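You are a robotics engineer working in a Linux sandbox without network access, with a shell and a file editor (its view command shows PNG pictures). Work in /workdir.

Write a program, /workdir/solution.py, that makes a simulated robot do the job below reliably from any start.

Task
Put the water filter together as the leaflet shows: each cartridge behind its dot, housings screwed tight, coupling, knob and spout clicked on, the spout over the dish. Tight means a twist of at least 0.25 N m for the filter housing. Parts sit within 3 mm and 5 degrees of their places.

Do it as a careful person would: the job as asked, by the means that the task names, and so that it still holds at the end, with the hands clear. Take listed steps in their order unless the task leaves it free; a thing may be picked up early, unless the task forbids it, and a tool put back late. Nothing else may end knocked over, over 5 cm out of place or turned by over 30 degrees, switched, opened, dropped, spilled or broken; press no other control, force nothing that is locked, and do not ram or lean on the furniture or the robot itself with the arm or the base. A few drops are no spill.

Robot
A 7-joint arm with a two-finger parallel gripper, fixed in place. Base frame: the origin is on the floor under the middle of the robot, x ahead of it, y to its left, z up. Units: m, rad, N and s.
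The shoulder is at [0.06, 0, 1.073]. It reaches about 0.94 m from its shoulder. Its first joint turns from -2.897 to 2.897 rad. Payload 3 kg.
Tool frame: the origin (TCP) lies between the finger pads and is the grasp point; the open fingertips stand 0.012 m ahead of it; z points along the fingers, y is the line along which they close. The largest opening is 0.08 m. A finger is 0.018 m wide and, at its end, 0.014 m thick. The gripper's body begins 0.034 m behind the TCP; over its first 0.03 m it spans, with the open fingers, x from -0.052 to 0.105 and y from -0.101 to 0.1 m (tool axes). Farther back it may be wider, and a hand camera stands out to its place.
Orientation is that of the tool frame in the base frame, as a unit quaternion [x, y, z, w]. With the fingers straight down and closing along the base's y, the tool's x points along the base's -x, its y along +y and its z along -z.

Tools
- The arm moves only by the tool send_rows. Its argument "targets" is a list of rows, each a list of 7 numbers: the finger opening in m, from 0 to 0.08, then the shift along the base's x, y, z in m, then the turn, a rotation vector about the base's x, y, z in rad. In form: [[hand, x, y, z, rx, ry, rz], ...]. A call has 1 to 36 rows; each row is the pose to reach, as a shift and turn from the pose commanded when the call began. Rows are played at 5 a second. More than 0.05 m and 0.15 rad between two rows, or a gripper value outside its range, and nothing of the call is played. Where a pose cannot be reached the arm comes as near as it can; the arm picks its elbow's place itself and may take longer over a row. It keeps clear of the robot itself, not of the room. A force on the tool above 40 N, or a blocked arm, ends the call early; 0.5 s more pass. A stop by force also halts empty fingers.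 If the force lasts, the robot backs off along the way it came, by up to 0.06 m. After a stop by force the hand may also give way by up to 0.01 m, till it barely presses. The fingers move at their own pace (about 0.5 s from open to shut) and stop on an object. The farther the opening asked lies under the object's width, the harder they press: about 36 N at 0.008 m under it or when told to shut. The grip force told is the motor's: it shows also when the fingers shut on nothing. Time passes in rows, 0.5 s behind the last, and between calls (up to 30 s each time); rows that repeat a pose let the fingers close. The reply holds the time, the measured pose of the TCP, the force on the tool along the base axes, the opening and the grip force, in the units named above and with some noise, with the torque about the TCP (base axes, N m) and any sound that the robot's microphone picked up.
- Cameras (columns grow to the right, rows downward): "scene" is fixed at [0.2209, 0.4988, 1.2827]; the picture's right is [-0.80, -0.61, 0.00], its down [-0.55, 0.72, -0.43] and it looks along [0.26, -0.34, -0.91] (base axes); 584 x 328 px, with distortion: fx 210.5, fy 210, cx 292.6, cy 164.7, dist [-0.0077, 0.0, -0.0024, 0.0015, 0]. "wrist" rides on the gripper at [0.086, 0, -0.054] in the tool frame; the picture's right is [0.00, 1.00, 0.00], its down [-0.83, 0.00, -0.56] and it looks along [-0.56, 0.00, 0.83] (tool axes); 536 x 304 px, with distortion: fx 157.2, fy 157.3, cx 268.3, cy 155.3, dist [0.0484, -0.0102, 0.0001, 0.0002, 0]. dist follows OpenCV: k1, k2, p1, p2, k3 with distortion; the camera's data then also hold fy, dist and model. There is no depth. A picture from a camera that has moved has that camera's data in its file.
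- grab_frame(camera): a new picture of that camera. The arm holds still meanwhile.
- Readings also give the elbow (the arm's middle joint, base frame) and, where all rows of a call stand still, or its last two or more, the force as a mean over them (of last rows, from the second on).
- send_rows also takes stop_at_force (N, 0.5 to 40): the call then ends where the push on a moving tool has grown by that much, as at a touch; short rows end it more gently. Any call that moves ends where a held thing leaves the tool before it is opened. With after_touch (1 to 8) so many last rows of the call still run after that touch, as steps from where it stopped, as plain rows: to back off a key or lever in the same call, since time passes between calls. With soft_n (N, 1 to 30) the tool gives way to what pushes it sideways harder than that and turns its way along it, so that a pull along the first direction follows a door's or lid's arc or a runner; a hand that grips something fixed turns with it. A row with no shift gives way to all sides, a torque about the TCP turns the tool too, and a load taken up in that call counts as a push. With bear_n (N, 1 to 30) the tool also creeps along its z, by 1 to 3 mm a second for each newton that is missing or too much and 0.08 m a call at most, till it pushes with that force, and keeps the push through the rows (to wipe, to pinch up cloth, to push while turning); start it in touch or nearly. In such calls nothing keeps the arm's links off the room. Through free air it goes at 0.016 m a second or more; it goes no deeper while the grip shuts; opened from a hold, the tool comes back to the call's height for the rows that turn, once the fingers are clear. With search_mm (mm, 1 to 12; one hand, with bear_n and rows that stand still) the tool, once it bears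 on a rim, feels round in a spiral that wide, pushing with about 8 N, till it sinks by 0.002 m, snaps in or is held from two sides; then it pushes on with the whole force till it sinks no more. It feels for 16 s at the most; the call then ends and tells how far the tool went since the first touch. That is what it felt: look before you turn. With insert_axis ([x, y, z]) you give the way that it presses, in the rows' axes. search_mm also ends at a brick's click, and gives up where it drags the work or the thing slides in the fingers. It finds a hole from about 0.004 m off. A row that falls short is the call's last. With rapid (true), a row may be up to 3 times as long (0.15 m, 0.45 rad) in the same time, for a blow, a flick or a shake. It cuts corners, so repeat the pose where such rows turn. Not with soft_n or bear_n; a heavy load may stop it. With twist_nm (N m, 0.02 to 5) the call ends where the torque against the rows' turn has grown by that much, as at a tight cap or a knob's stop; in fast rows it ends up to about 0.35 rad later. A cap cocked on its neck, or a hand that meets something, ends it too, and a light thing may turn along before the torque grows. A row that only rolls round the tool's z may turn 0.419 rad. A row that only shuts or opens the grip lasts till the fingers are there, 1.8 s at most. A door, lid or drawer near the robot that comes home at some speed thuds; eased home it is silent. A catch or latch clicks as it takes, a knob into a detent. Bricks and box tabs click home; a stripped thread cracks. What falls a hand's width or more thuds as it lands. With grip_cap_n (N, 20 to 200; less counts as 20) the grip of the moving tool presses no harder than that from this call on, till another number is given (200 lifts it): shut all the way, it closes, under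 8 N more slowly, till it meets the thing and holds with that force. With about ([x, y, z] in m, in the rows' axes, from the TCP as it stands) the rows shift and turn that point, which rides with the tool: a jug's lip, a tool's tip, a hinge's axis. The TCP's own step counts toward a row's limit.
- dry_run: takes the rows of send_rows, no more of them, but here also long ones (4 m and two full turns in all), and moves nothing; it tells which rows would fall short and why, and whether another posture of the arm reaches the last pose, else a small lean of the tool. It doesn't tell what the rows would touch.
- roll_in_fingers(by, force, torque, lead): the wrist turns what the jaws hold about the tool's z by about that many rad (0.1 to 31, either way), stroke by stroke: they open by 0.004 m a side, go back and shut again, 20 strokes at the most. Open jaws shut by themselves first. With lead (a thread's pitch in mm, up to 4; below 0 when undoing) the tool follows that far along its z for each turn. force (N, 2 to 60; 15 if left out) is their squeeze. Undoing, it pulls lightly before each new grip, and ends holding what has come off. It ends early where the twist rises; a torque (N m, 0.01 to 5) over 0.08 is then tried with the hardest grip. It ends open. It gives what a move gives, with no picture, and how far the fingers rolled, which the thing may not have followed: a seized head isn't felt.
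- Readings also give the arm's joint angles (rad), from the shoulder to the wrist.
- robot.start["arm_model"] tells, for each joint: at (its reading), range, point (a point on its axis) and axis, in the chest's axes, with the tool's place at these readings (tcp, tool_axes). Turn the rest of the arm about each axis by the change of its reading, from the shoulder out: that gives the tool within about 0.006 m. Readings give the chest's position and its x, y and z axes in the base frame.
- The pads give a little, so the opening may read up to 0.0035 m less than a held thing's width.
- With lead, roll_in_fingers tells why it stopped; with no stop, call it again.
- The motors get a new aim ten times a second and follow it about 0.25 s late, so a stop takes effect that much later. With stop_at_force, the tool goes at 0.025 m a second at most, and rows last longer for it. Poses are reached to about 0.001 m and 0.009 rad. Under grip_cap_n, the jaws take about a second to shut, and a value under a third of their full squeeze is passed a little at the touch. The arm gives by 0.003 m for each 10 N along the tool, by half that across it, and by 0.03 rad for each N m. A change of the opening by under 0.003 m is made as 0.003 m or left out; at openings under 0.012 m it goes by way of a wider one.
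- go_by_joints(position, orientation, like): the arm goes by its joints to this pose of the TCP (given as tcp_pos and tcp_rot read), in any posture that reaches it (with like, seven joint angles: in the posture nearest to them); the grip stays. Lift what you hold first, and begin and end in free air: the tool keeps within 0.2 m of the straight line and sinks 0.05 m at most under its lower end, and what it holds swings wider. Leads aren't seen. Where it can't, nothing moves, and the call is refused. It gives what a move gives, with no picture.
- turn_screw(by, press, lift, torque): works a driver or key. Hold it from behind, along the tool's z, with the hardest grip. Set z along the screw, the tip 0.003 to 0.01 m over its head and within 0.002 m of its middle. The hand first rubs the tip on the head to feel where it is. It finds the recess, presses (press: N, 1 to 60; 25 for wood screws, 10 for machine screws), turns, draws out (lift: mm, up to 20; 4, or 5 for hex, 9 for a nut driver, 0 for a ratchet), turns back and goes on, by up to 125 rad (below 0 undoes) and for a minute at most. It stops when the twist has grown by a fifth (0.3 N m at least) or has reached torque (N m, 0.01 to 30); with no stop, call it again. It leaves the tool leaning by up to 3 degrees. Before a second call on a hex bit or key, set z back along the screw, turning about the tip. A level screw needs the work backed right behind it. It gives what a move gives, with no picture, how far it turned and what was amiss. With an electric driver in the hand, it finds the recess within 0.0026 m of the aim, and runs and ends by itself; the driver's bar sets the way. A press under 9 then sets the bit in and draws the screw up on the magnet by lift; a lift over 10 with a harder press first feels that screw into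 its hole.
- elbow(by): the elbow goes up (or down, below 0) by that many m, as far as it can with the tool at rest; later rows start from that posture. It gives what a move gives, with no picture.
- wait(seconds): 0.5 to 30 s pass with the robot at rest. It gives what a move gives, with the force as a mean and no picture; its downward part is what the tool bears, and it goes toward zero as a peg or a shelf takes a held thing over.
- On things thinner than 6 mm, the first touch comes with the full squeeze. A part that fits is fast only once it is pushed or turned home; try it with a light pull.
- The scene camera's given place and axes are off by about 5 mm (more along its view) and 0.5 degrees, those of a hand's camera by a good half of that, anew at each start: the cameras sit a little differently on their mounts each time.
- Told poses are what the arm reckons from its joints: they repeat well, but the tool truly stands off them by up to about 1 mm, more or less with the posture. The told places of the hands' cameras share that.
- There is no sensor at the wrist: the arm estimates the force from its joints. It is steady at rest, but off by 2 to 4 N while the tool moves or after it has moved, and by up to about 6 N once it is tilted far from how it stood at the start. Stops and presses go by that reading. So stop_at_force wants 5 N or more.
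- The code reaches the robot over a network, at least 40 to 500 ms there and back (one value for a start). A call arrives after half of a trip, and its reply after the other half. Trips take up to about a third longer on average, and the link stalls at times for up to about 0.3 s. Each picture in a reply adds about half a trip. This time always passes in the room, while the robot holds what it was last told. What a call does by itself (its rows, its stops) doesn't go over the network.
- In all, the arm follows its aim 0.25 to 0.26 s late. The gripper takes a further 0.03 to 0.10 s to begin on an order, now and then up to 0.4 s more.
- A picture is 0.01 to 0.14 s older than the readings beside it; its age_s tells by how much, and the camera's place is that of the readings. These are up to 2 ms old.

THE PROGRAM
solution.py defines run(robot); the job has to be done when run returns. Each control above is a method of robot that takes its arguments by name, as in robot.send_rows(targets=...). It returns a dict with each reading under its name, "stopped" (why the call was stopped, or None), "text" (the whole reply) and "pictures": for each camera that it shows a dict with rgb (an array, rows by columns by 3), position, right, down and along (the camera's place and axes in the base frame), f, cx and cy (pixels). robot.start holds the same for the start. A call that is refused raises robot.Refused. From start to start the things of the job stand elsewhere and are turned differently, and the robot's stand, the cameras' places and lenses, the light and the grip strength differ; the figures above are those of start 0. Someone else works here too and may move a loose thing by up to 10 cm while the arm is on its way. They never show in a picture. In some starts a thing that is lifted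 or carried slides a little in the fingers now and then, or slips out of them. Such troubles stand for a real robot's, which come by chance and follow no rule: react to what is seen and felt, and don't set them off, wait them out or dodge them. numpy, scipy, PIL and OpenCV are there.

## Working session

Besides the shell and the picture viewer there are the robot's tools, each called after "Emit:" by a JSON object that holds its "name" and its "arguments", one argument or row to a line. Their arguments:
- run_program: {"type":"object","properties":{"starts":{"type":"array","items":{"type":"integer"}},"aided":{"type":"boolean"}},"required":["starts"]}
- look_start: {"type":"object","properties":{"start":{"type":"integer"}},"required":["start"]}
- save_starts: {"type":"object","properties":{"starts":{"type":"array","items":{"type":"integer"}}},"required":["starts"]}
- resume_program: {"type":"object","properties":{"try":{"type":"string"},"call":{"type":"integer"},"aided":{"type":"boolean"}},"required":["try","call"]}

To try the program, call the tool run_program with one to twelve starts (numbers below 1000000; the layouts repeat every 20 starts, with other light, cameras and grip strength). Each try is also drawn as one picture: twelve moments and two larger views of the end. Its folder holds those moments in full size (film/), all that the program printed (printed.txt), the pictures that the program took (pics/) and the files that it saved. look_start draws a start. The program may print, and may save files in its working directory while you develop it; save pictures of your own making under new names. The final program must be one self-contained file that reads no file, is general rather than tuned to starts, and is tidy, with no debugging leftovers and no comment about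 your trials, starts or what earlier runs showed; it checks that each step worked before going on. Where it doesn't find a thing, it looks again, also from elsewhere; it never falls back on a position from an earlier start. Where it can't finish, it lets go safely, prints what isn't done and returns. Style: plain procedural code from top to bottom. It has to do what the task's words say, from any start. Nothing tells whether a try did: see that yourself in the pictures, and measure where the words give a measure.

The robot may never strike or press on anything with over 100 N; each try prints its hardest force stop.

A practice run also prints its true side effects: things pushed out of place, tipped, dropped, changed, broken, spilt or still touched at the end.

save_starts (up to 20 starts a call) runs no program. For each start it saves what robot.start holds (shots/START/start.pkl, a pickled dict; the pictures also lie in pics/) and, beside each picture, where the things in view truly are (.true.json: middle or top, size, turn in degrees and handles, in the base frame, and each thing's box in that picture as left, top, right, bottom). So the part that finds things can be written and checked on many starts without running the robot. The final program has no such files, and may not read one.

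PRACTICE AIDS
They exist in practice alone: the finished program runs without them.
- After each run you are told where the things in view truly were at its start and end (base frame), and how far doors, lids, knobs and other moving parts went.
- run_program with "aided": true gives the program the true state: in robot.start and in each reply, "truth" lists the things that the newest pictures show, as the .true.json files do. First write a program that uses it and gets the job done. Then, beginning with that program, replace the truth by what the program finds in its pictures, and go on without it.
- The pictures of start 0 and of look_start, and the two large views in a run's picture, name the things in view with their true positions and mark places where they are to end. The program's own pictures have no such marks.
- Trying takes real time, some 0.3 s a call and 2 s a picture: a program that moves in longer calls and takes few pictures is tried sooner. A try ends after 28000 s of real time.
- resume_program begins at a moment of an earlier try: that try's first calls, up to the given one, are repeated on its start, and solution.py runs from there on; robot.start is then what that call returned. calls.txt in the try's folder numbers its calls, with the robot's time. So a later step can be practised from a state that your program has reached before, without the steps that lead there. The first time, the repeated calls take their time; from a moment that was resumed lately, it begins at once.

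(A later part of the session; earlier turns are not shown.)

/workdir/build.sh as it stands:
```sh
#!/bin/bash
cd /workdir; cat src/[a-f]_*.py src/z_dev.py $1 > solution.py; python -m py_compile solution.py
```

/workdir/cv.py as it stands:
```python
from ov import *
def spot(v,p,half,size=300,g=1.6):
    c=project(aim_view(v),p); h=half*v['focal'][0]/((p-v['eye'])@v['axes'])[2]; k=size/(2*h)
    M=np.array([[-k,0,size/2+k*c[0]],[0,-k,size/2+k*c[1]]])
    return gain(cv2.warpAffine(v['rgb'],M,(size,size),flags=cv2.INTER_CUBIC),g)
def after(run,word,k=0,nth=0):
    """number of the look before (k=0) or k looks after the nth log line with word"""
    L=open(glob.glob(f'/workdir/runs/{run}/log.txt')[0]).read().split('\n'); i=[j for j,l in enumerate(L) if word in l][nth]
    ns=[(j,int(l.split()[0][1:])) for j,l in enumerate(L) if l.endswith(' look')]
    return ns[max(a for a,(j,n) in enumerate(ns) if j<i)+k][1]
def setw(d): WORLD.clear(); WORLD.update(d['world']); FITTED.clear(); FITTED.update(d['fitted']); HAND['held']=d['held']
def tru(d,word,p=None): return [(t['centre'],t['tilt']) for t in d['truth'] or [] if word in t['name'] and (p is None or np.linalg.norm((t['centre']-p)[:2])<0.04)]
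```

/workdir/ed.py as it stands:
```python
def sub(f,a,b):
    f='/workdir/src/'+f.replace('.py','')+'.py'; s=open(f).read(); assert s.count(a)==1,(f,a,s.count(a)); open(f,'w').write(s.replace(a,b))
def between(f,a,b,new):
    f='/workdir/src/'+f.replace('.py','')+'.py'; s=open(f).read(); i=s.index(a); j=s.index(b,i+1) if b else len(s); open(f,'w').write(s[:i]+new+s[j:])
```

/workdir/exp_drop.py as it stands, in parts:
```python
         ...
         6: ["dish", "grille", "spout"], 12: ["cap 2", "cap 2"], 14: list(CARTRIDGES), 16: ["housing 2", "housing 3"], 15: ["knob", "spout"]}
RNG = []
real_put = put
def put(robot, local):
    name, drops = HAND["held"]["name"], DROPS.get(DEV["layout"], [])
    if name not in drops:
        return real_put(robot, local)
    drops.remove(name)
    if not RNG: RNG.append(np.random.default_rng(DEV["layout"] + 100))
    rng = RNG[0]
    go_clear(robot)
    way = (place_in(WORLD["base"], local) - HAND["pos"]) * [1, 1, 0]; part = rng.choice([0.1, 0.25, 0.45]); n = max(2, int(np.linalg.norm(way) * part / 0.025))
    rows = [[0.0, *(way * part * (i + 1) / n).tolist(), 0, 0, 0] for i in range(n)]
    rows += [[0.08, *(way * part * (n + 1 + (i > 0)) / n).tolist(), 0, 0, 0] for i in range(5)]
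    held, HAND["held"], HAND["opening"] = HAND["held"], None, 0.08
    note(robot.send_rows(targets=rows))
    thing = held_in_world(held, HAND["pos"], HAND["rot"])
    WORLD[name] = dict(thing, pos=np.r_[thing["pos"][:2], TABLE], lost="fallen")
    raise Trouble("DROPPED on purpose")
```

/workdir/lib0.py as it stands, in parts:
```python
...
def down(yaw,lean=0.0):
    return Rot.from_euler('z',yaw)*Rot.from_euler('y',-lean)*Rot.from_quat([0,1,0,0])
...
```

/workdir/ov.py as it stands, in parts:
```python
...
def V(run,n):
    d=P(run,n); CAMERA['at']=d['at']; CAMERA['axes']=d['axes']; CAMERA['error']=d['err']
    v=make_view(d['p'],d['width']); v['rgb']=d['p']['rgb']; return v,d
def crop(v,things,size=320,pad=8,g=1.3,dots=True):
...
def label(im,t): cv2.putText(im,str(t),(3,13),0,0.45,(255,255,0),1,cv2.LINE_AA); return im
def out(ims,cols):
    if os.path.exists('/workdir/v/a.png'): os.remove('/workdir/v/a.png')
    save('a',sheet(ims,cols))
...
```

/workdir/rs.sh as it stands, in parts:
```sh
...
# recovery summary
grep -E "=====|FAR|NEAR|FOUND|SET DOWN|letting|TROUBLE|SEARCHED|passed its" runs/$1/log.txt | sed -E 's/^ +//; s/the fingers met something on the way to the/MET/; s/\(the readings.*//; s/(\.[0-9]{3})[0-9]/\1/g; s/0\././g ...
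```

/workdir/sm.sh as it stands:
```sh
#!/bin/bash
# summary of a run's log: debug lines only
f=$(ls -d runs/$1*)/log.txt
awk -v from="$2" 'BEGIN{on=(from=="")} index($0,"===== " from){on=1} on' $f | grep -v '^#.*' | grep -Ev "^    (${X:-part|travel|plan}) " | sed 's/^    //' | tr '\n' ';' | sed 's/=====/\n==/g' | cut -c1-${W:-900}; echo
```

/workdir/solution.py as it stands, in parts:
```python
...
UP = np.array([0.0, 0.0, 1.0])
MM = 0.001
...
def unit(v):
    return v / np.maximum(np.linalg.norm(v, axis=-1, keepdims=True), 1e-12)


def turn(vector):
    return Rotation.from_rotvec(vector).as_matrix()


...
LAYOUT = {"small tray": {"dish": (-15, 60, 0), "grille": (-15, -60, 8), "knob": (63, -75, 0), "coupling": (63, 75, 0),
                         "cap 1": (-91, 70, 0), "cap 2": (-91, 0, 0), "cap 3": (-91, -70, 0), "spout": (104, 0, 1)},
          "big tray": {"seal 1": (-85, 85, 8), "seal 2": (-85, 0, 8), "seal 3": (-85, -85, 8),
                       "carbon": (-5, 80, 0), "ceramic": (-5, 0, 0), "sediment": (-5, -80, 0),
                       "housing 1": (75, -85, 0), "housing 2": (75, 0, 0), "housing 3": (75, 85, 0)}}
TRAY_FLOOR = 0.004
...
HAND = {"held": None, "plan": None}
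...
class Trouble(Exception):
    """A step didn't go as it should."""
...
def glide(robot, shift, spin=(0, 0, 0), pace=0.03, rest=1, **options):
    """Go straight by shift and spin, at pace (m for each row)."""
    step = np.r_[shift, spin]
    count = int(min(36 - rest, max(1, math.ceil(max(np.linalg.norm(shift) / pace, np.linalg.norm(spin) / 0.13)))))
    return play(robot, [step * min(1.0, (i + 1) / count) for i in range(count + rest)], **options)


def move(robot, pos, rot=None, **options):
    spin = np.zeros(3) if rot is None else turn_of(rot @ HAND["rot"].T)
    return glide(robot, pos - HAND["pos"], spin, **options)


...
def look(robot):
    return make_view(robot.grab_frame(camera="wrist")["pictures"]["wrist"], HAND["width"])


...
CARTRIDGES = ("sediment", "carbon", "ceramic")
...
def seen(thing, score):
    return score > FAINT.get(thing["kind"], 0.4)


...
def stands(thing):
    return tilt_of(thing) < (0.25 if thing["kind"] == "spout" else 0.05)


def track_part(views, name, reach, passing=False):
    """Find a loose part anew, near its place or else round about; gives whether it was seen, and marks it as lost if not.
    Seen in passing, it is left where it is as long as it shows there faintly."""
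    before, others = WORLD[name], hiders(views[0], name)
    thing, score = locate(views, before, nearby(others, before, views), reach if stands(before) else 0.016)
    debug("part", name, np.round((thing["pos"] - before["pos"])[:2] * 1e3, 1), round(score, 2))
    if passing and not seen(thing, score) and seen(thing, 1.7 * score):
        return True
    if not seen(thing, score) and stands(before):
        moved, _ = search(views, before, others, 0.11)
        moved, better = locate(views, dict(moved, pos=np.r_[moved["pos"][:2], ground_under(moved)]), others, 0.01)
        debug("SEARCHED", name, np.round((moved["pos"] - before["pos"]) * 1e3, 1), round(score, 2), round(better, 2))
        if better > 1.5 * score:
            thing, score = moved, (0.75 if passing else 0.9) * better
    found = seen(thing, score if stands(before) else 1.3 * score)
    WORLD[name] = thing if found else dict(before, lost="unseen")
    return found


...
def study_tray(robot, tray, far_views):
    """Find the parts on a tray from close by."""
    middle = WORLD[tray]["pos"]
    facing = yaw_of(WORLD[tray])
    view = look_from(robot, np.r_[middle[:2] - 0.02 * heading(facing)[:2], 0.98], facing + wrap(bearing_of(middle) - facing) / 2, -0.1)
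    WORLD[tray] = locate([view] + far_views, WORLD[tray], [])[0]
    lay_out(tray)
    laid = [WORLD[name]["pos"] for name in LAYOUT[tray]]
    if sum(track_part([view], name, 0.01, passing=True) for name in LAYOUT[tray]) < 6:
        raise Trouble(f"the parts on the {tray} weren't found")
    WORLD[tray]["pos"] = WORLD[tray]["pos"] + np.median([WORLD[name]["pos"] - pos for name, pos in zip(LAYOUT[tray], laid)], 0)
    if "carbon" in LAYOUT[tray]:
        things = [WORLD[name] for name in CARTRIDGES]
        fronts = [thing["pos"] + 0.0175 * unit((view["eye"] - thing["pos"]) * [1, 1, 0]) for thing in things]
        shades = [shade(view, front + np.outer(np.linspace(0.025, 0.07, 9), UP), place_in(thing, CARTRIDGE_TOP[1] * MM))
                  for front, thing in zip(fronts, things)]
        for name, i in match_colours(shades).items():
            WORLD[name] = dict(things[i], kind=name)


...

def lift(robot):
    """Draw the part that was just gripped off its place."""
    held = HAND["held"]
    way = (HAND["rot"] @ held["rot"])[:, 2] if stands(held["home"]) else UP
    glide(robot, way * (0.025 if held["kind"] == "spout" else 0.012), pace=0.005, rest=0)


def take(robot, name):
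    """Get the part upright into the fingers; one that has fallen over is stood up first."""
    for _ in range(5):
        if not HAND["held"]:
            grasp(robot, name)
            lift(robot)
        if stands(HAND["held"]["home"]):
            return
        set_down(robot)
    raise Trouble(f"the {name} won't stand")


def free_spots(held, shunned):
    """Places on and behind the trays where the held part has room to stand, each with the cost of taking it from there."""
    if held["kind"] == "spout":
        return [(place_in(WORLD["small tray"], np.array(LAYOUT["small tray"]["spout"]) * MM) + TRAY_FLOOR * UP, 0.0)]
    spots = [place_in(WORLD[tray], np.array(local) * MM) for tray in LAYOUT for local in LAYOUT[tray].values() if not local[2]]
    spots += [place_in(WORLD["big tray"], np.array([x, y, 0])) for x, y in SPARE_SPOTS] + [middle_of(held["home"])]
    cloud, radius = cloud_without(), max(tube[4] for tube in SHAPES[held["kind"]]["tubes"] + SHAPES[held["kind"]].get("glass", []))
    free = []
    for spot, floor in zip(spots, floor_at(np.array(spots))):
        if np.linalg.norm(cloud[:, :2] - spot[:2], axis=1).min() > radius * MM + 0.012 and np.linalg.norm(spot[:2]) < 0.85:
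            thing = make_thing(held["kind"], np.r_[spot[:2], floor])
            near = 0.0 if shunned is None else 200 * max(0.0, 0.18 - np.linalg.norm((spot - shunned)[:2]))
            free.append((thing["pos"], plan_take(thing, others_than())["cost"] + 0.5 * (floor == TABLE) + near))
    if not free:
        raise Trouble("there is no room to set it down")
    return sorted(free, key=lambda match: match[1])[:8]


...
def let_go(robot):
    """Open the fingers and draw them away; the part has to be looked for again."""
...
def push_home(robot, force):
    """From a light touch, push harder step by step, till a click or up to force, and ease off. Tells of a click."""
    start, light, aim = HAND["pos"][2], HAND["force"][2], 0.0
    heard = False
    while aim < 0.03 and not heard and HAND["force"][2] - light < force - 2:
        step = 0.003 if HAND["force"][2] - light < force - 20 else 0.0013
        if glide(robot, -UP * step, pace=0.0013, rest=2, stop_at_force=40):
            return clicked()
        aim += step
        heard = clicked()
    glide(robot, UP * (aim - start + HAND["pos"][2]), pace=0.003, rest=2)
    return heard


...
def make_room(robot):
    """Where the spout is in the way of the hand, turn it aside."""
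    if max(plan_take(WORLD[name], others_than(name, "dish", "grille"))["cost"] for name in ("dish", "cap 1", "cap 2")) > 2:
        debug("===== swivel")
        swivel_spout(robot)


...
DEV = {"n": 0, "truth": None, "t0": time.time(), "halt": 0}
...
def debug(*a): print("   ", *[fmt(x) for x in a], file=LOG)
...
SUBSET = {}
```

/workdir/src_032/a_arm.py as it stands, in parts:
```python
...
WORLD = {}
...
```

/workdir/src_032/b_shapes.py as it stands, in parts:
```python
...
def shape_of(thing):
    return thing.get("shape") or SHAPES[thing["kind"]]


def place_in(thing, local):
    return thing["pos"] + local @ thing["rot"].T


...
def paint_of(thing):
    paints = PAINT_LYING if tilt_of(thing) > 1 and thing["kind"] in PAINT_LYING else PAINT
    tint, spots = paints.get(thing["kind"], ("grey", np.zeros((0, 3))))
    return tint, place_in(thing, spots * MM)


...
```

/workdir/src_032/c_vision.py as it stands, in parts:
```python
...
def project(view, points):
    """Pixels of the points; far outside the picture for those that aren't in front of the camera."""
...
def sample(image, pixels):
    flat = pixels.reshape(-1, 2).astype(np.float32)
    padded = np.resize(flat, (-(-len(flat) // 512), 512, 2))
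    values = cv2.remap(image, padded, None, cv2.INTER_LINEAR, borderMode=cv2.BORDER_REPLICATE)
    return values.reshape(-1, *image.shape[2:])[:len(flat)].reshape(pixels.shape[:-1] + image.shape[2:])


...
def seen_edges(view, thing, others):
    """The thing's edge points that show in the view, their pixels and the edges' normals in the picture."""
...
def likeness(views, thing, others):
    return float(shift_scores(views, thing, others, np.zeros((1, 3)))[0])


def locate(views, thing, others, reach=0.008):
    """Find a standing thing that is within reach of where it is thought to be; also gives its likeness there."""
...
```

View /workdir/v/a.png

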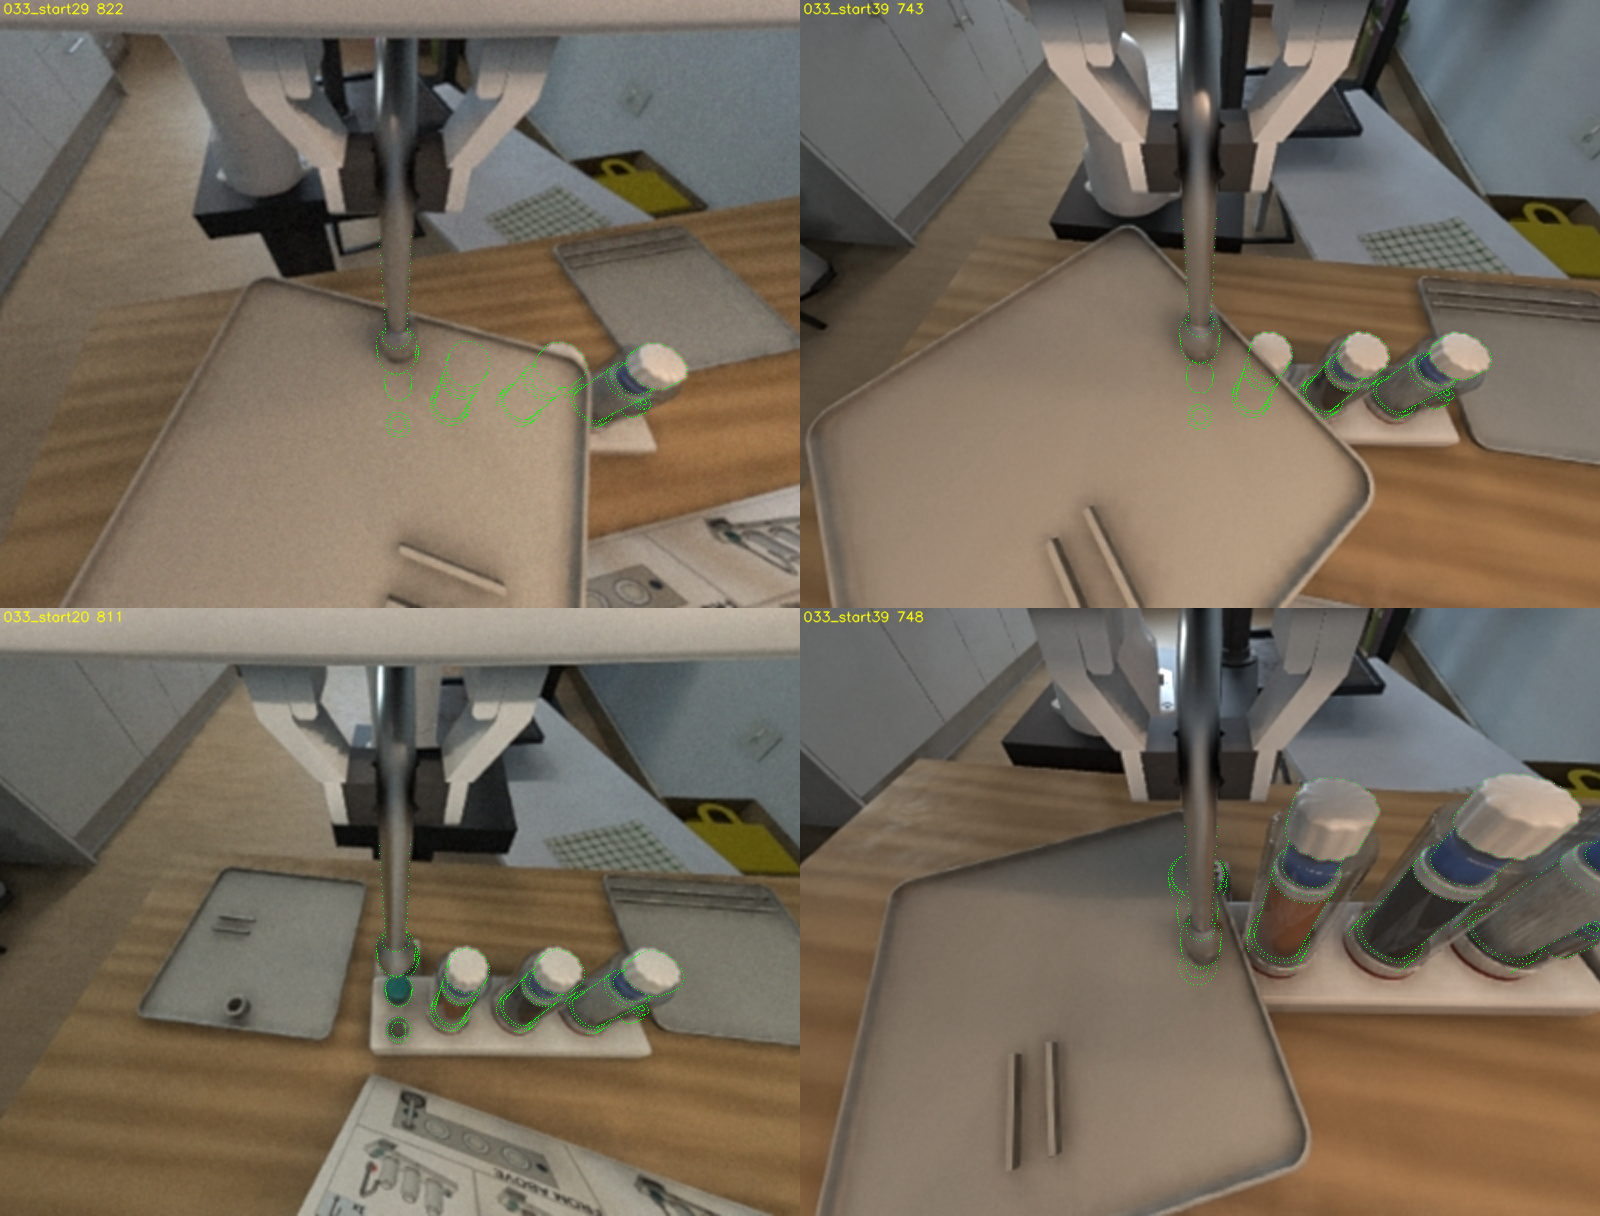

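```bash
cd /workdir && for s in 29 39 20 30 31 32 33 35 37 38; do echo "== $s $(grep -c swivel runs/033_start$s/log.txt)"; awk '/===== spout/{on=1} on' runs/033_start$s/log.txt | grep -m1 -B3 -A3 "^    grip" | grep -v look | sed -E 's/ q.*//; s/send_ //; s/\{.*\}//' | cut -c1-110; done; grep -h "passed its" runs/033_start30/log.txt -B6 | cut -c1-170
```

```text
== 29 1
#814  t1462 p[0.6, -0.0362, 0.8718] F[-0.1, 2.1, 1.7] T[-0.17, 0.09, 0.13] w0.0396
#815  t1464 p[0.6, -0.0361, 0.872] F[0.0, 2.0, 1.9] T[-0.17, 0.08, 0.13] w0.0118
    grip [0.2, -0.4, -0.0] [-0.0, 0.003, 0.0] 0.68 0.29 
#817  t1466 p[0.6017, -0.0363, 0.8967] F[-0.2, 2.3, -5.3] T[-0.28, -0.38, -0.01] w0.0118
    plan 0 [0.0, 0.0, 0.0] [0.3, 0.3, 0.0, 2.1, 0.0, 0.7, -2.6]
#818  t1468 p[0.6023, -0.0362, 0.9208] F[-0.7, 2.0, -5.3] T[-0.27, -0.29, -0.04] w0.0118
== 39 1
#735  t1501 p[0.4488, -0.0613, 0.8712] F[1.4, -1.2, 0.3] T[0.01, 0.06, 0.11] w0.04
#736  t1502 p[0.4488, -0.0614, 0.8713] F[1.5, -1.6, 0.4] T[-0.05, 0.05, 0.11] w0.0118
    grip [1.1, -0.1, -0.0] [0.001, 0.01, -0.0] 0.75 0.31 
#738  t1505 p[0.4509, -0.0603, 0.8959] F[-1.3, -1.4, -5.2] T[-0.02, -0.34, -0.15] w0.0118
    plan 0 [0.0, 0.0, 0.0] [0.4, 0.0, -0.0, 2.6, 0.0, 0.6, -2.9]
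#739  t1507 p[0.4512, -0.0605, 0.9208] F[-0.3, -2.0, -4.9] T[0.2, -0.35, -0.2] w0.0118
== 20 1
#803  t1291 p[0.5155, -0.1866, 0.8721] F[-0.8, -1.2, 0.3] T[0.19, -0.09, 0.19] w0.0403
#804  t1292 p[0.5155, -0.1865, 0.8722] F[-0.8, -1.0, 0.3] T[0.21, -0.08, 0.19] w0.012
    grip [-0.1, -0.1, -0.0] [-0.001, 0.003, 0.0] 0.45 0.26 
#806  t1294 p[0.5174, -0.1865, 0.8971] F[0.3, -1.0, -1.5] T[0.05, 0.01, -0.08] w0.012
    plan 0 [0.0, 0.0, 0.0] [0.0, 0.1, -0.0, 2.5, 0.0, 0.6, -3.2]
#807  t1295 p[0.5168, -0.1862, 0.9212] F[-1.0, -0.7, -1.6] T[0.15, -0.05, 0.14] w0.012
== 30 1
#735  t1417 p[0.4512, -0.1893, 0.8715] F[-0.1, 1.1, 1.6] T[-0.07, -0.02, 0.19] w0.0396
#736  t1419 p[0.451, -0.1899, 0.8719] F[-0.2, 0.6, 1.4] T[-0.21, 0.06, 0.22] w0.0117
    grip [-0.1, 0.3, 0.0] [-0.0, 0.004, 0.0] 0.63 0.34 
#738  t1421 p[0.4534, -0.1886, 0.8963] F[1.2, 0.3, 0.0] T[0.08, 0.06, 0.08] w0.0117
    plan 0 [0.0, 0.0, 0.0] [0.0, -0.0, -0.0, 2.6, 0.0, 0.6, -3.0]
#739  t1423 p[0.453, -0.1887, 0.9208] F[0.9, 0.1, -0.8] T[-0.06, 0.06, 0.04] w0.0117
== 31 1
#1419  t2034 p[0.4402, -0.0722, 0.8719] F[0.2, 0.4, 1.1] T[0.0, -0.07, -0.04] w0.04
#1420  t2035 p[0.4402, -0.0722, 0.8719] F[0.0, 0.2, 1.4] T[0.02, -0.13, -0.08] w0.0119
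    grip [0.5, -0.4, -0.0] [0.0, 0.007, -0.0] 0.73 0.32 
#1422  t2037 p[0.4422, -0.0715, 0.8964] F[0.0, 0.8, -1.3] T[-0.24, 0.04, -0.05] w0.0119
    plan 0 [0.0, 0.0, 0.0] [0.3, 0.0, -0.0, 2.6, 0.0, 0.6, -2.8]
#1423  t2038 p[0.4413, -0.0715, 0.9206] F[-0.5, -0.9, -1.6] T[-0.02, -0.15, -0.07] w0.0119
== 32 0
#870  t1468 p[0.6077, -0.13, 0.8718] F[0.5, -0.2, 1.6] T[-0.18, 0.12, 0.18] w0.0399
#871  t1470 p[0.6077, -0.1301, 0.8718] F[0.6, -0.5, 1.6] T[-0.21, 0.13, 0.16] w0.0119
    grip [2.2, 0.1, -0.0] [0.001, 0.013, 0.0] 0.75 0.32 
#873  t1472 p[0.6093, -0.1292, 0.8967] F[0.7, -0.4, 0.8] T[-0.11, -0.15, -0.02] w0.0119
    plan 0 [0.0, 0.0, 0.0] [0.1, 0.4, 0.0, 2.0, 0.0, 0.8, -3.0]
#874  t1474 p[0.6093, -0.1291, 0.9215] F[0.9, -1.6, 0.6] T[0.06, 0.13, -0.08] w0.0119
== 33 1
#723  t1254 p[0.4978, -0.0116, 0.8716] F[-0.4, 0.5, -0.5] T[0.08, -0.15, 0.14] w0.0398
#724  t1256 p[0.4978, -0.0116, 0.8717] F[-0.6, 0.7, -0.5] T[0.1, -0.15, 0.13] w0.0117
    grip [2.2, 0.2, -0.0] [-0.001, 0.013, 0.0] 0.71 0.32 
#726  t1257 p[0.5002, -0.0102, 0.8962] F[-1.3, 1.7, -2.1] T[0.06, -0.26, -0.05] w0.0117
    plan 0 [0.0, 0.0, 0.0] [0.3, 0.2, -0.0, 2.3, 0.0, 0.7, -2.8]
#727  t1259 p[0.4996, -0.0105, 0.9204] F[-0.4, 1.6, -1.1] T[-0.03, -0.1, 0.03] w0.0117
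== 35 0
#769  t1369 p[0.5713, -0.1905, 0.8719] F[0.5, 2.6, 1.8] T[-0.2, -0.05, 0.12] w0.04
#770  t1371 p[0.5713, -0.1905, 0.8719] F[0.4, 2.4, 2.0] T[-0.22, -0.02, 0.14] w0.0115
    grip [0.6, -1.0, -0.0] [0.002, 0.01, -0.0] 0.73 0.37 
#772  t1373 p[0.569, -0.1905, 0.8971] F[0.9, 1.8, 0.2] T[-0.06, 0.09, 0.19] w0.0118
    plan 0 [0.0, 0.0, 0.0] [0.1, 0.3, -0.0, 2.1, -0.0, 0.7, -3.2]
#773  t1374 p[0.5688, -0.1907, 0.9202] F[0.3, 2.1, 2.2] T[-0.15, 0.05, 0.11] w0.0118
== 37 1
#822  t1320 p[0.5415, -0.053, 0.8714] F[-0.5, 0.6, -1.3] T[0.19, -0.1, 0.2] w0.0395
#823  t1321 p[0.5416, -0.0531, 0.8715] F[-0.4, 0.6, -1.1] T[0.12, -0.12, 0.2] w0.012
    grip [0.3, -0.9, -0.0] [0.001, 0.005, -0.0] 0.77 0.33 
#825  t1323 p[0.5429, -0.052, 0.8967] F[-1.5, 0.9, -2.7] T[0.01, -0.24, 0.07] w0.012
    plan 0 [0.0, 0.0, 0.0] [0.2, 0.2, -0.0, 2.3, 0.0, 0.6, -2.8]
#826  t1324 p[0.5427, -0.0521, 0.9211] F[-0.4, -0.1, -1.6] T[0.02, -0.13, 0.1] w0.012
== 38 1
#786  t1281 p[0.4547, -0.1441, 0.8715] F[1.1, -2.3, 1.5] T[0.09, 0.25, 0.08] w0.0399
#787  t1282 p[0.4546, -0.1442, 0.8715] F[1.5, -2.3, 1.6] T[-0.07, 0.19, 0.01] w0.012
    grip [0.6, -0.4, -0.0] [0.001, 0.002, -0.0] 0.68 0.32 
#789  t1284 p[0.4567, -0.1433, 0.8961] F[-0.2, -1.6, -1.1] T[0.08, -0.09, -0.01] w0.012
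    plan 0 [0.0, 0.0, 0.0] [0.1, 0.0, -0.0, 2.6, 0.0, 0.6, -3.0]
#790  t1286 p[0.4566, -0.1435, 0.9204] F[0.4, -1.0, -0.4] T[-0.25, -0.05, -0.02] w0.012
#298 send_ {'stop_at_force': 40} t495 p[0.4834, 0.1634, 0.7698] F[-4.8, -2.6, 18.8] T[-0.14, 0.24, 0.05] w0.048 q mean force: [-4.86, -2.6, 18.85]
#299 send_ {'stop_at_force': 40} t497 p[0.4835, 0.1634, 0.7662] F[-4.3, -2.2, 19.1] T[-0.13, 0.21, 0.07] w0.048 q mean force: [-4.47, -2.19, 19.42]
#300 send_ {'stop_at_force': 40} t498 p[0.4835, 0.1633, 0.7658] F[-6.3, -3.2, 24.2] T[-0.09, 0.23, 0.11] w0.048 q mean force: [-6.3, -3.16, 24.04]
#301 send_ {'stop_at_force': 40} t500 p[0.4835, 0.1633, 0.7658] F[-7.9, -3.8, 29.0] T[-0.1, 0.24, 0.1] w0.048 q mean force: [-7.75, -3.74, 28.51]
#302 send_ {'stop_at_force': 40} t501 p[0.4835, 0.1634, 0.7658] F[-8.8, -4.2, 31.8] T[-0.08, 0.27, 0.12] w0.048 q mean force: [-8.84, -4.19, 32.0]
#303 send_ {'stop_at_force': 40} t503 p[0.4835, 0.1634, 0.7658] F[-9.6, -4.4, 34.5] T[-0.1, 0.27, 0.09] w0.048 q mean force: [-9.64, -4.5, 34.55]
#304 send_ {'stop_at_force': 40} t504 p[0.4831, 0.1633, 0.7661] F[1.0, 0.3, 0.8] T[-0.12, 0.03, 0.02] w0.048 q mean force: [-11.07, -5.13, 38.46] | stops so far: 1, the h
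```

```bash
cd /workdir && cat > t.py <<'EOF'
from cv import *
ims=[]
for s in (29,39,20,31,33,35):
    run=f'033_start{s}'
    L=open(f'runs/{run}/log.txt').read().split('\n'); i=[j for j,l in enumerate(L) if '===== spout' in l][0]
    ns=[int(l.split()[0][1:]) for l in L[i:] if l.endswith(' look')]
    for n in (ns[0],ns[2],ns[3]):
        v,d=V(run,n); setw(d)
        p=place_in(WORLD['small tray'],np.array([.104,0,.02]))
        ims.append(label(spot(v,p,0.035,size=250,g=1.4),f'{s} {n}'))
out(ims,6)
EOF
python t.py
```

```text
(no output)
```

View /workdir/v/a.png

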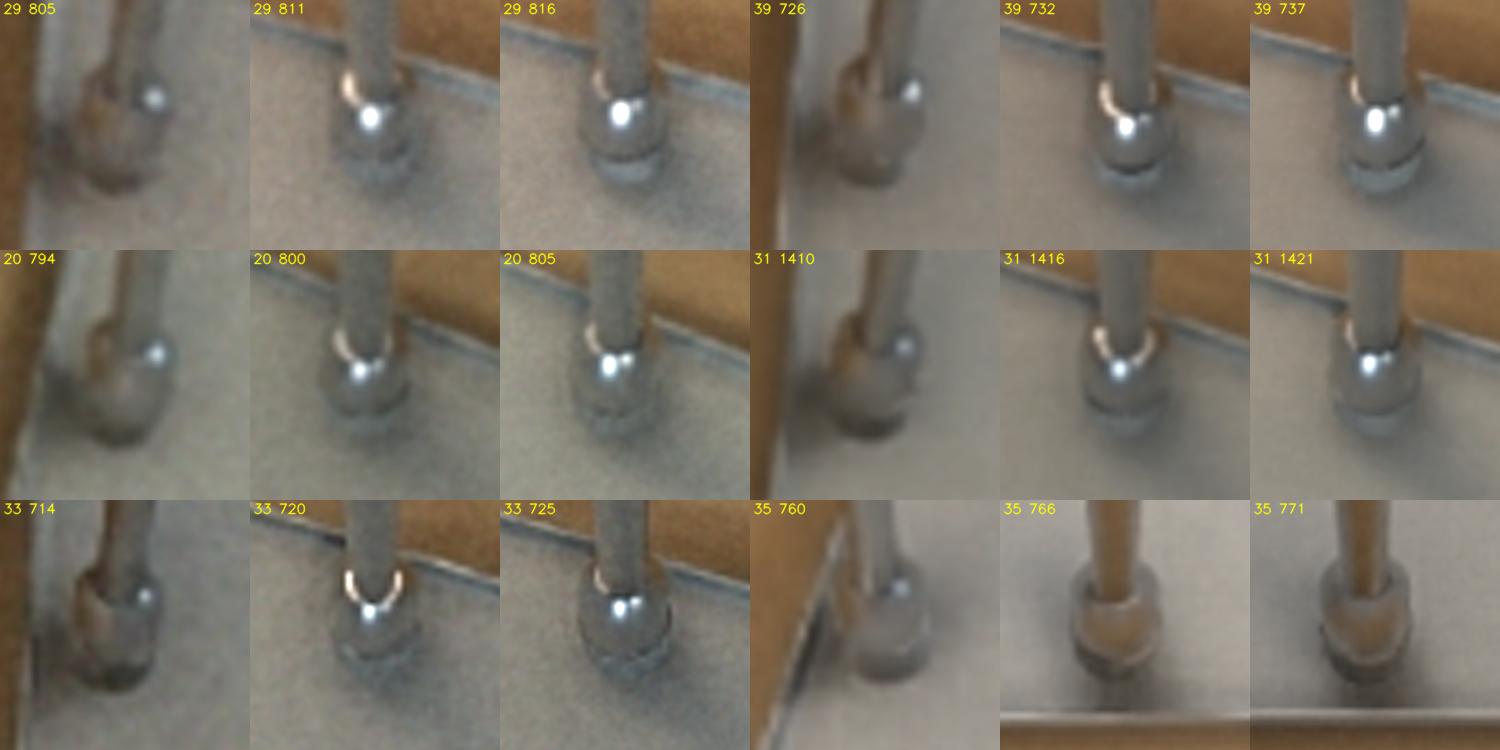

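```bash
cd /workdir && cat > t.py <<'EOF'
from cv import *
for s in (29,39,20,30,31,32,33,35,37,38):
    run=f'033_start{s}'
    L=open(f'runs/{run}/log.txt').read().split('\n'); i=[j for j,l in enumerate(L) if '===== spout' in l][0]
    ns=[int(l.split()[0][1:]) for l in L[i:] if l.endswith(' look')]
    o=[]
    for n in ns[1:5]:
        v,d=V(run,n); setw(d); t,sc=locate([v],WORLD['small tray'],[],0.006); o.append((np.round((t['pos']-WORLD['small tray']['pos'])[:2]*1e3,1).tolist(),round(sc,2),len(seen_edges(v,t,[])[0])))
    print(s,o)
ims=[]
for run,n in (('033_start23',635),('033_start27',769),('033_start20',after('033_start20','===== housing 2',2))):
    v,d=V(run,n); setw(d); ims+= [label(crop(v,[WORLD['housing 2']],size=330,dots=k,g=1.1),f'{run} {n}') for k in (False,)]
    t=WORLD['housing 2']; tint,p=paint_of(t); print(likeness([v],t,[]),sample(v['tints'][tint],project(v,p)).round(2), likeness([v],dict(t,kind='held',shape=shape_of(t)),[])/0.65)
out(ims,3)
EOF
python t.py
```

```text
29 [([7.6, -1.3], 0.38, 108), ([8.1, -1.3], 0.39, 106), ([6.1, -0.5], 0.39, 100), ([0.0, 5.4], 0.09, 184)]
39 [([5.5, 0.2], 0.4, 111), ([4.3, 0.2], 0.41, 108), ([5.6, -3.2], 0.41, 103), ([-18.0, -2.1], 0.1, 184)]
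20 [([5.2, 0.8], 0.35, 114), ([5.5, 0.8], 0.34, 112), ([5.1, 1.4], 0.39, 106), ([4.8, -0.6], 0.43, 184)]
30 [([4.2, 1.8], 0.43, 112), ([6.0, -1.6], 0.44, 108), ([3.8, 1.5], 0.41, 104), ([3.4, 2.5], 0.39, 184)]
31 [([6.1, -0.0], 0.37, 113), ([6.2, -0.0], 0.38, 110), ([5.2, 1.8], 0.44, 104), ([3.8, -0.2], 0.45, 184)]
32 [([5.1, -0.2], 0.39, 110), ([4.5, -0.1], 0.4, 106), ([4.4, 0.3], 0.42, 102), ([5.8, 1.8], 0.45, 184)]
33 [([3.0, 0.5], 0.39, 106), ([3.1, 0.5], 0.39, 104), ([2.9, 0.7], 0.38, 98), ([6.3, 0.2], 0.41, 184)]
35 [([3.3, 0.9], 0.39, 168), ([2.9, -2.7], 0.43, 154), ([3.5, -1.3], 0.42, 148), ([2.2, -0.1], 0.47, 184)]
37 [([6.2, -3.9], 0.35, 108), ([6.2, 0.8], 0.39, 105), ([6.1, 1.8], 0.42, 101), ([4.9, 1.4], 0.37, 184)]
38 [([5.4, 2.2], 0.4, 110), ([5.1, 2.2], 0.43, 108), ([5.0, 2.1], 0.45, 102), ([3.5, 0.4], 0.4, 184)]
0.27000305280151443 [0.8  0.49 0.16 0.   0.03 0.31 0.65 0.83] 0.45504029047105604
0.3095623080701479 [0.41 0.53 0.44 0.39 0.68 0.92 0.96 0.78] 0.4202010875823409
0.42591473849963213 [0.94 0.76 0.54 0.49 0.74 1.   1.   1.  ] 0.5060255781647602
```

View /workdir/v/a.png

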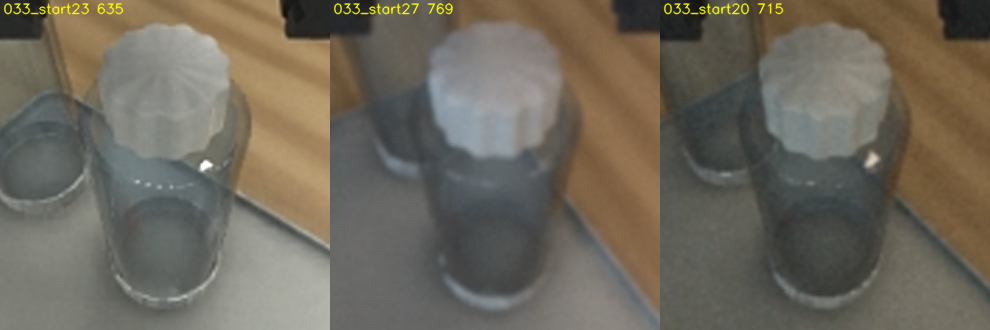

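```bash
cd /workdir && for s in 20 29 30 32 33 35 37 38 39; do echo "--- $s: $(grep -E '=====|FAR|NEAR|SEARCHED|CRAMPED|DRAG|ASIDE|TROUBLE' runs/033_start$s/log.txt | awk '/=====/{if($2=="spout")exit; n=$2 $3; next} {print n": "$0}' | sed -E 's/ +/ /g; s/(\.[0-9]{3})[0-9]/\1/g; s/0\././g; s/, /,/g' | cut -c1-110 | head -14 | tr '\n' ';')"; done; for s in 20 29 39; do awk '/=====/{n=$2 $3} /^#/{for(i=1;i<=NF;i++) if($i~/^t[0-9]+$/){t=substr($i,2)}; if(n!=p){printf "%s@%s ",n,t; p=n}}' runs/033_start$s/log.txt; echo; done
```

```text
--- 20: dish: SEARCHED dish [6.4,-33.9,.0] .06 .59;
--- 29: 
--- 30: 
--- 32: grille: TROUBLE the grille slipped out of the fingers;grille: FAR grille [.497,-.216,.734] 3 .381 [([.495,-.216,.734],17)];grille: NEAR grille [.496,-.215,.735] 16 .510 [([.495,-.216,.734],17)];grille: CRAMPED 23.08;grille: SET ASIDE spout;grille: NEAR grille [.482,-.071,.728] 2 .557 [([.48,-.071,.728],0)];cap1: TROUBLE the cap 1 doesn't sit in its place;
--- 33: 
--- 35: 
--- 37: coupling: SEARCHED coupling [-63.9,17.9,.0] .02 .65;seal3: TROUBLE the seal 3 slipped out of the fingers;seal3: FAR seal 3 [.463,.233,.723] 1 .410 [([.463,.233,.722],180)];seal3: NEAR seal 3 [.462,.232,.722] 1 .745 [([.463,.233,.722],180)];
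--- 38: 
--- 39: dish: SEARCHED coupling [-25.4,-59.5,.0] .01 .68;
swivel@62 dish@96 knob@149 coupling@193 grille@242 seal1@321 seal2@401 seal3@476 sediment@546 carbon@592 ceramic@654 cap1@715 cap2@766 cap3@845 housing1@891 housing2@1021 housing3@1148 spout@1275 
swivel@69 dish@104 knob@145 coupling@201 grille@260 seal1@307 seal2@396 seal3@476 sediment@558 carbon@631 ceramic@711 cap1@783 cap2@845 cap3@905 housing1@1000 housing2@1141 housing3@1276 spout@1443 
swivel@87 dish@133 knob@189 coupling@250 grille@312 seal1@365 seal2@468 seal3@565 sediment@656 carbon@705 ceramic@756 cap1@805 cap2@887 cap3@972 housing1@1030 housing2@1170 housing3@1325 spout@1480 
```

```bash
cd /workdir && X="part|travel|plan|base|held" W=1500 ./sm.sh 033_start32 "cap 1" | head -4; echo; for s in 20 23 27 29 30 31 32 33 35 37 38 39; do echo "$s: $(grep -E '=====|pressed|over seat' runs/033_start$s/log.txt | awk '/=====/{n=$2 $3; next} /pressed/{c[n]++} END{for(k in c) if(k!~/housing/) printf "%s:%d ",k,c[k]}') | $(grep twist runs/033_start$s/log.txt | grep -v '^#' | awk '{printf "%s ",$2}') | $(awk '/===== spout/{on=1} on' runs/033_start$s/log.txt | grep -E '^    gap' | tr -d '\n' | sed 's/  */ /g' | cut -c1-100)"; done
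```

```text
== cap 1;grip [0.1, 0.5, -0.0] [0.0, 0.0, -0.0] 1 0.43 T[1.2,-0.3,0.1]0;bearer [1.0, 0.1, -0.0];miss [1.6, 0.4, -17.9] [-0.007, -0.004, 0.0];bearer [1.4, 0.2, -0.0];miss [-0.1, 0.2, -18.6] [-0.003, 0.004, 0.0];gap 0.5732;gap after push 0.5746 False;over seat cap 1 [1.7, 2.0, 0.0] 0 0.67;pressed cap 1 -0.2;over seat cap 1 [1.9, 1.9, 0.0] 0 0.71;over seat cap 1 [1.5, 1.1, 0.0] 0 0.65;over seat cap 1 [1.6, 1.2, 0.0] 0 0.72;over seat cap 1 [1.5, 1.2, 0.0] 0 0.72;TROUBLE the cap 1 doesn't sit in its place;
== cap 1;over seat cap 1 [0.8, 0.7, 0.0] 0 0.71;
== cap 2;grip [-0.2, 0.5, -0.0] [0.0, -0.0, 0.0] 1 0.44 T[0.7,-0.9,-0.1]0;bearer [0.0, -0.6, -0.0];miss [0.4, -0.0, -18.2] [-0.002, 0.0, 0.0];gap 0.3825;gap after push 0.1819 False;over seat cap 2 [0.6, 0.1, 0.0] 0 0.67;

20: seal1:1 seal2:1 seal3:1 grille:2 cap2:1  | -0.02 0.05 0.02  |  gap -2.186 gap after push -3.286 True
23: seal1:1 seal2:1 seal3:1  | -0.23  | 
27: seal1:3 seal2:1 seal3:1 cap1:1 cap2:1  | -0.28  | 
29: seal1:1 seal2:1 seal3:1 cap3:1  | -0.08 -0.19 -0.15  | 
30: seal1:1 seal2:1 seal3:1  | -0.04 -0.01 -0.09  |  gap 0.9418 gap after push -0.1579 True
31: seal1:1 seal2:1 seal3:1  | -0.02 0.46 -0.06  |  gap 0.8469 gap after push -0.2468 True
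32: seal1:1 seal2:1 seal3:1 cap1:1  | 0.13 0.16 -0.2  |  gap 3.356 gap after push 2.352 True
33: seal1:1 seal2:1 seal3:1  | 0.1 -0.04 0.06  |  gap 1.514 gap after push 0.4136 True
35: seal1:1 seal2:1 seal3:1 cap1:1 cap2:1  | 0.4 -0.28 0.24  |  gap -0.128 gap after push -1.031 True
37: seal1:1 seal2:1 seal3:1 cap1:1  | 0.26 0.35 0.1  |  gap 4.263 gap after push 2.964 True
38: seal1:1 seal2:1 seal3:1 cap1:1  | -0.2 0.6 0.06  |  gap 2.388 gap after push 1.393 True
39: seal1:1 seal2:1 seal3:1 cap1:1 cap2:1  | -0.08 -0.45 0.29  |  gap 17.67 gap 0.2721 gap after push 0.1714 False gap 6.921 gap after push 4.619 False
```

```bash
cd /workdir && grep -h -A4 "roll_" runs/033_start20/log.txt runs/033_start33/log.txt | grep -E "roll_|twist_nm|^#" | sed -E "s/ p\[[^]]*\] F\[[^]]*\]//; s/q\[[^]]*\]//; s/\{'by[^}]*\}//; s/\(the readings.*//" | cut -c1-260 | head -24
```

```text
#697 roll_  t1001 T[0.31, 0.07, 0.22] w0.054  mean force: [-0.59, -1.27, -0.25] | fingers rolled: 16.214 | strokes: 8 | stopped: the twist at the wrist rose to the torque asked for
#698 send_  t1003 T[0.77, 0.29, 0.41] w0.0348 q mean force: [-0.59, -1.35, -0.08]
#699 send_ {'twist_nm': 0.33} t1004 T[0.77, 0.28, 0.39] w0.0348 q stopped in row 3: the torque grew by the amount asked; the commanded pose is now the measured one
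#736 roll_  t1127 T[0.05, -0.05, 0.15] w0.0545  mean force: [0.29, -0.04, -1.08] | fingers rolled: 16.04 | strokes: 7 | stopped: the twist at the wrist rose to the torque asked for
#737 send_  t1128 T[0.5, 0.25, 0.26] w0.0353 q mean force: [0.18, -0.15, -0.92]
#738 send_ {'twist_nm': 0.33} t1130 T[0.47, 0.42, 0.31] w0.0353 q stopped in row 6: the torque grew by the amount asked; the commanded pose is now the measured one
#779 roll_  t1255 T[0.21, -0.15, 0.36] w0.0535  mean force: [-0.7, -1.43, 0.27] | fingers rolled: 15.621 | strokes: 7 | stopped: the twist at the wrist rose to the torque asked for
#780 send_  t1256 T[-0.13, -0.52, 0.17] w0.0353 q mean force: [-0.72, -1.51, 0.48]
#781 send_ {'twist_nm': 0.33} t1258 T[-0.06, -0.28, 0.19] w0.0353 q stopped in row 3: the torque grew by the amount asked; the commanded pose is now the measured one
#596 roll_  t924 T[0.22, -0.12, -0.03] w0.0534  mean force: [-0.57, 0.13, -0.11] | fingers rolled: 15.882 | strokes: 8 | stopped: the twist at the wrist rose to the torque asked for
#597 send_  t926 T[-0.09, -0.39, -0.29] w0.0351 q mean force: [-0.57, 0.05, 0.02]
#598 send_ {'twist_nm': 0.33} t927 T[-0.12, -0.38, -0.19] w0.0351 q stopped in row 4: the torque grew by the amount asked; the commanded pose is now the measured one
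#643 roll_  t1064 T[-0.04, -0.08, 0.05] w0.0542  mean force: [-0.17, 2.21, -1.15] | fingers rolled: 15.76 | strokes: 7 | stopped: the twist at the wrist rose to the torque asked for
#644 send_  t1066 T[-0.09, -0.21, -0.02] w0.0351 q mean force: [-0.18, 2.17, -1.08]
#645 send_ {'twist_nm': 0.33} t1067 T[-0.34, -0.2, -0.06] w0.0351 q stopped in row 3: the torque grew by the amount asked; the commanded pose is now the measured one
#699 roll_  t1217 T[0.17, -0.03, 0.13] w0.0554  mean force: [0.3, 0.36, -0.31] | fingers rolled: 15.795 | strokes: 8 | stopped: the twist at the wrist rose to the torque asked for
#700 send_  t1218 T[0.01, -0.15, -0.01] w0.0351 q mean force: [0.23, 0.19, -0.25]
#701 send_ {'twist_nm': 0.33} t1220 T[0.08, -0.03, 0.05] w0.0351 q stopped in row 3: the torque grew by the amount asked; the commanded pose is now the measured one
```

```bash
cd /workdir && cat > t.py <<'EOF'
from ed import *
sub('e_track','''    Seen in passing, it is left where it is as long as it shows there faintly."""''','''    A faint likeness is enough right at its place, or in passing."""''')
sub('e_track','''    if passing and not seen(thing, score) and seen(thing, 1.7 * score):
        return True
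''','''    if seen(thing, 1.7 * score) and np.linalg.norm(thing["pos"] - before["pos"]) < 0.003:
        WORLD[name] = thing
        return True
    if passing and seen(thing, 1.7 * score) and not seen(thing, score):
        return True
''')
between('f_job','def lift(','def take(','''def draw_spout(robot):
    """Draw the spout out of its holder. Its plug binds there when it leans, so it is righted first, and a picture
    has to show that the tray stayed down."""
    held, tray = HAND["held"], WORLD["small tray"]
    plug = place_in(held, 0.008 * UP)
    pivot = HAND["pos"] + HAND["rot"] @ plug
    tray["holder"] = pivot - 0.008 * UP
    resting, plain = locate([look(robot)], tray, [])
    for lean in (0.015, 0.04, 0.0):
        axis = unit(UP - lean * tray["rot"][:, 0])
        rot = turn(np.cross((HAND["rot"] @ held["rot"])[:, 2], axis)) @ HAND["rot"]
        move(robot, pivot - rot @ plug, rot, pace=0.003, rest=2)
        glide(robot, 0.02 * axis, pace=0.004, rest=0)
        glide(robot, 0.028 * UP, pace=0.006, rest=2)
        score = locate([look(robot)], resting, [], 0.004)[1]
        debug("tray", round(plain, 2), round(score, 2))
        if score > 0.6 * plain:
            return
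        move(robot, pivot - rot @ plug, rot, pace=0.004, rest=2, stop_at_force=15)
    let_go(robot)
    raise Trouble("it binds in its holder")


def lift(robot):
    """Draw the part that was just gripped off its place."""
    if HAND["held"]["kind"] == "spout" and stands(HAND["held"]["home"]):
        draw_spout(robot)
    else:
        glide(robot, 0.012 * UP, pace=0.005, rest=0)


''')
sub('f_job','''        return [(place_in(WORLD["small tray"], np.array(LAYOUT["small tray"]["spout"]) * MM) + TRAY_FLOOR * UP, 0.0)]''','''        return [(WORLD["small tray"]["holder"], 0.0)]''')
sub('e_track','''    if "carbon" in LAYOUT[tray]:
''','''    if "spout" in LAYOUT[tray]:
        WORLD[tray]["holder"] = WORLD["spout"]["pos"]
    else:
''')
sub('f_job','''HAND["force"][2] - light < force - 2:''','''HAND["force"][2] - light < force - 2 and np.linalg.norm(HAND["force"]) < 33.5:''')
sub('f_job','''for name in ("dish", "cap 1", "cap 2")) > 2:''','''for name in ("dish", "cap 1", "cap 2")) > 3:''')
s=open('exp_drop.py').read()
i=s.index('RNG = []')
s='''
TAP = ("dish", "knob", "coupling", "grille", "spout")
SUBSET.update({0: ("knob", "coupling"), 1: ("dish", "grille", "seal"), 2: CARTRIDGES, 14: CARTRIDGES, 8: CARTRIDGES, 4: ("housing",), 16: ("housing",), 12: 1, 5: TAP, 7: TAP, 9: TAP, 19: TAP})
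DROPS = {0: ["knob", "knob", "coupling", "coupling"], 1: ["dish", "seal 1", "seal 2", "seal 3"], 2: list(CARTRIDGES), 14: list(CARTRIDGES), 8: list(CARTRIDGES), 4: ["housing 1", "housing 2", "housing 3"],
         16: ["housing 1", "housing 2", "housing 3"], 12: ["cap 2", "cap 2"], 5: ["spout"], 7: ["spout", "coupling"], 9: ["spout", "grille"], 19: ["spout", "knob"]}
DEV["cap"] = 1400
'''+s[i:].replace('+ 100','+ 200').replace('[0.1, 0.25, 0.45]','[0.0, 0.1, 0.25, 0.5]')
open('exp_drop.py','w').write(s)
EOF
python t.py && ./build.sh exp_drop.py && grep -n "WORLD\[tray\]\b.*= \|\"holder\"" solution.py; grep -h "gap after push" -B3 runs/033_start*/log.txt | grep "^#" | grep "stop_at_force': 40" | sed -E 's/.* F\[([^]]*)\].*/\1/' | awk -F, '{printf "%.0f ", sqrt($1*$1+$2*$2+$3*$3)}' | tr ' ' '\n' | sort -n | tail -12 | tr '\n' ' '; echo; grep -h "snap\|click" runs/033_start*/log.txt | sed -E 's/.* F\[([^]]*)\].*/\1/' | awk -F, '{printf "%.0f ", $3}'
```

```text
1162:        WORLD[tray]["holder"] = WORLD["spout"]["pos"]
1574:    tray["holder"] = pivot - 0.008 * UP
1614:        return [(WORLD["small tray"]["holder"], 0.0)]
28 28 28 28 28 28 28 28 29 29 30 33 
19 14 13 13 14 -2 10 17 13 21 13 14 19 14 17 23 15 21 16 12 15 24 12 14 24 10 12 -3 13 14 15 12 
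```

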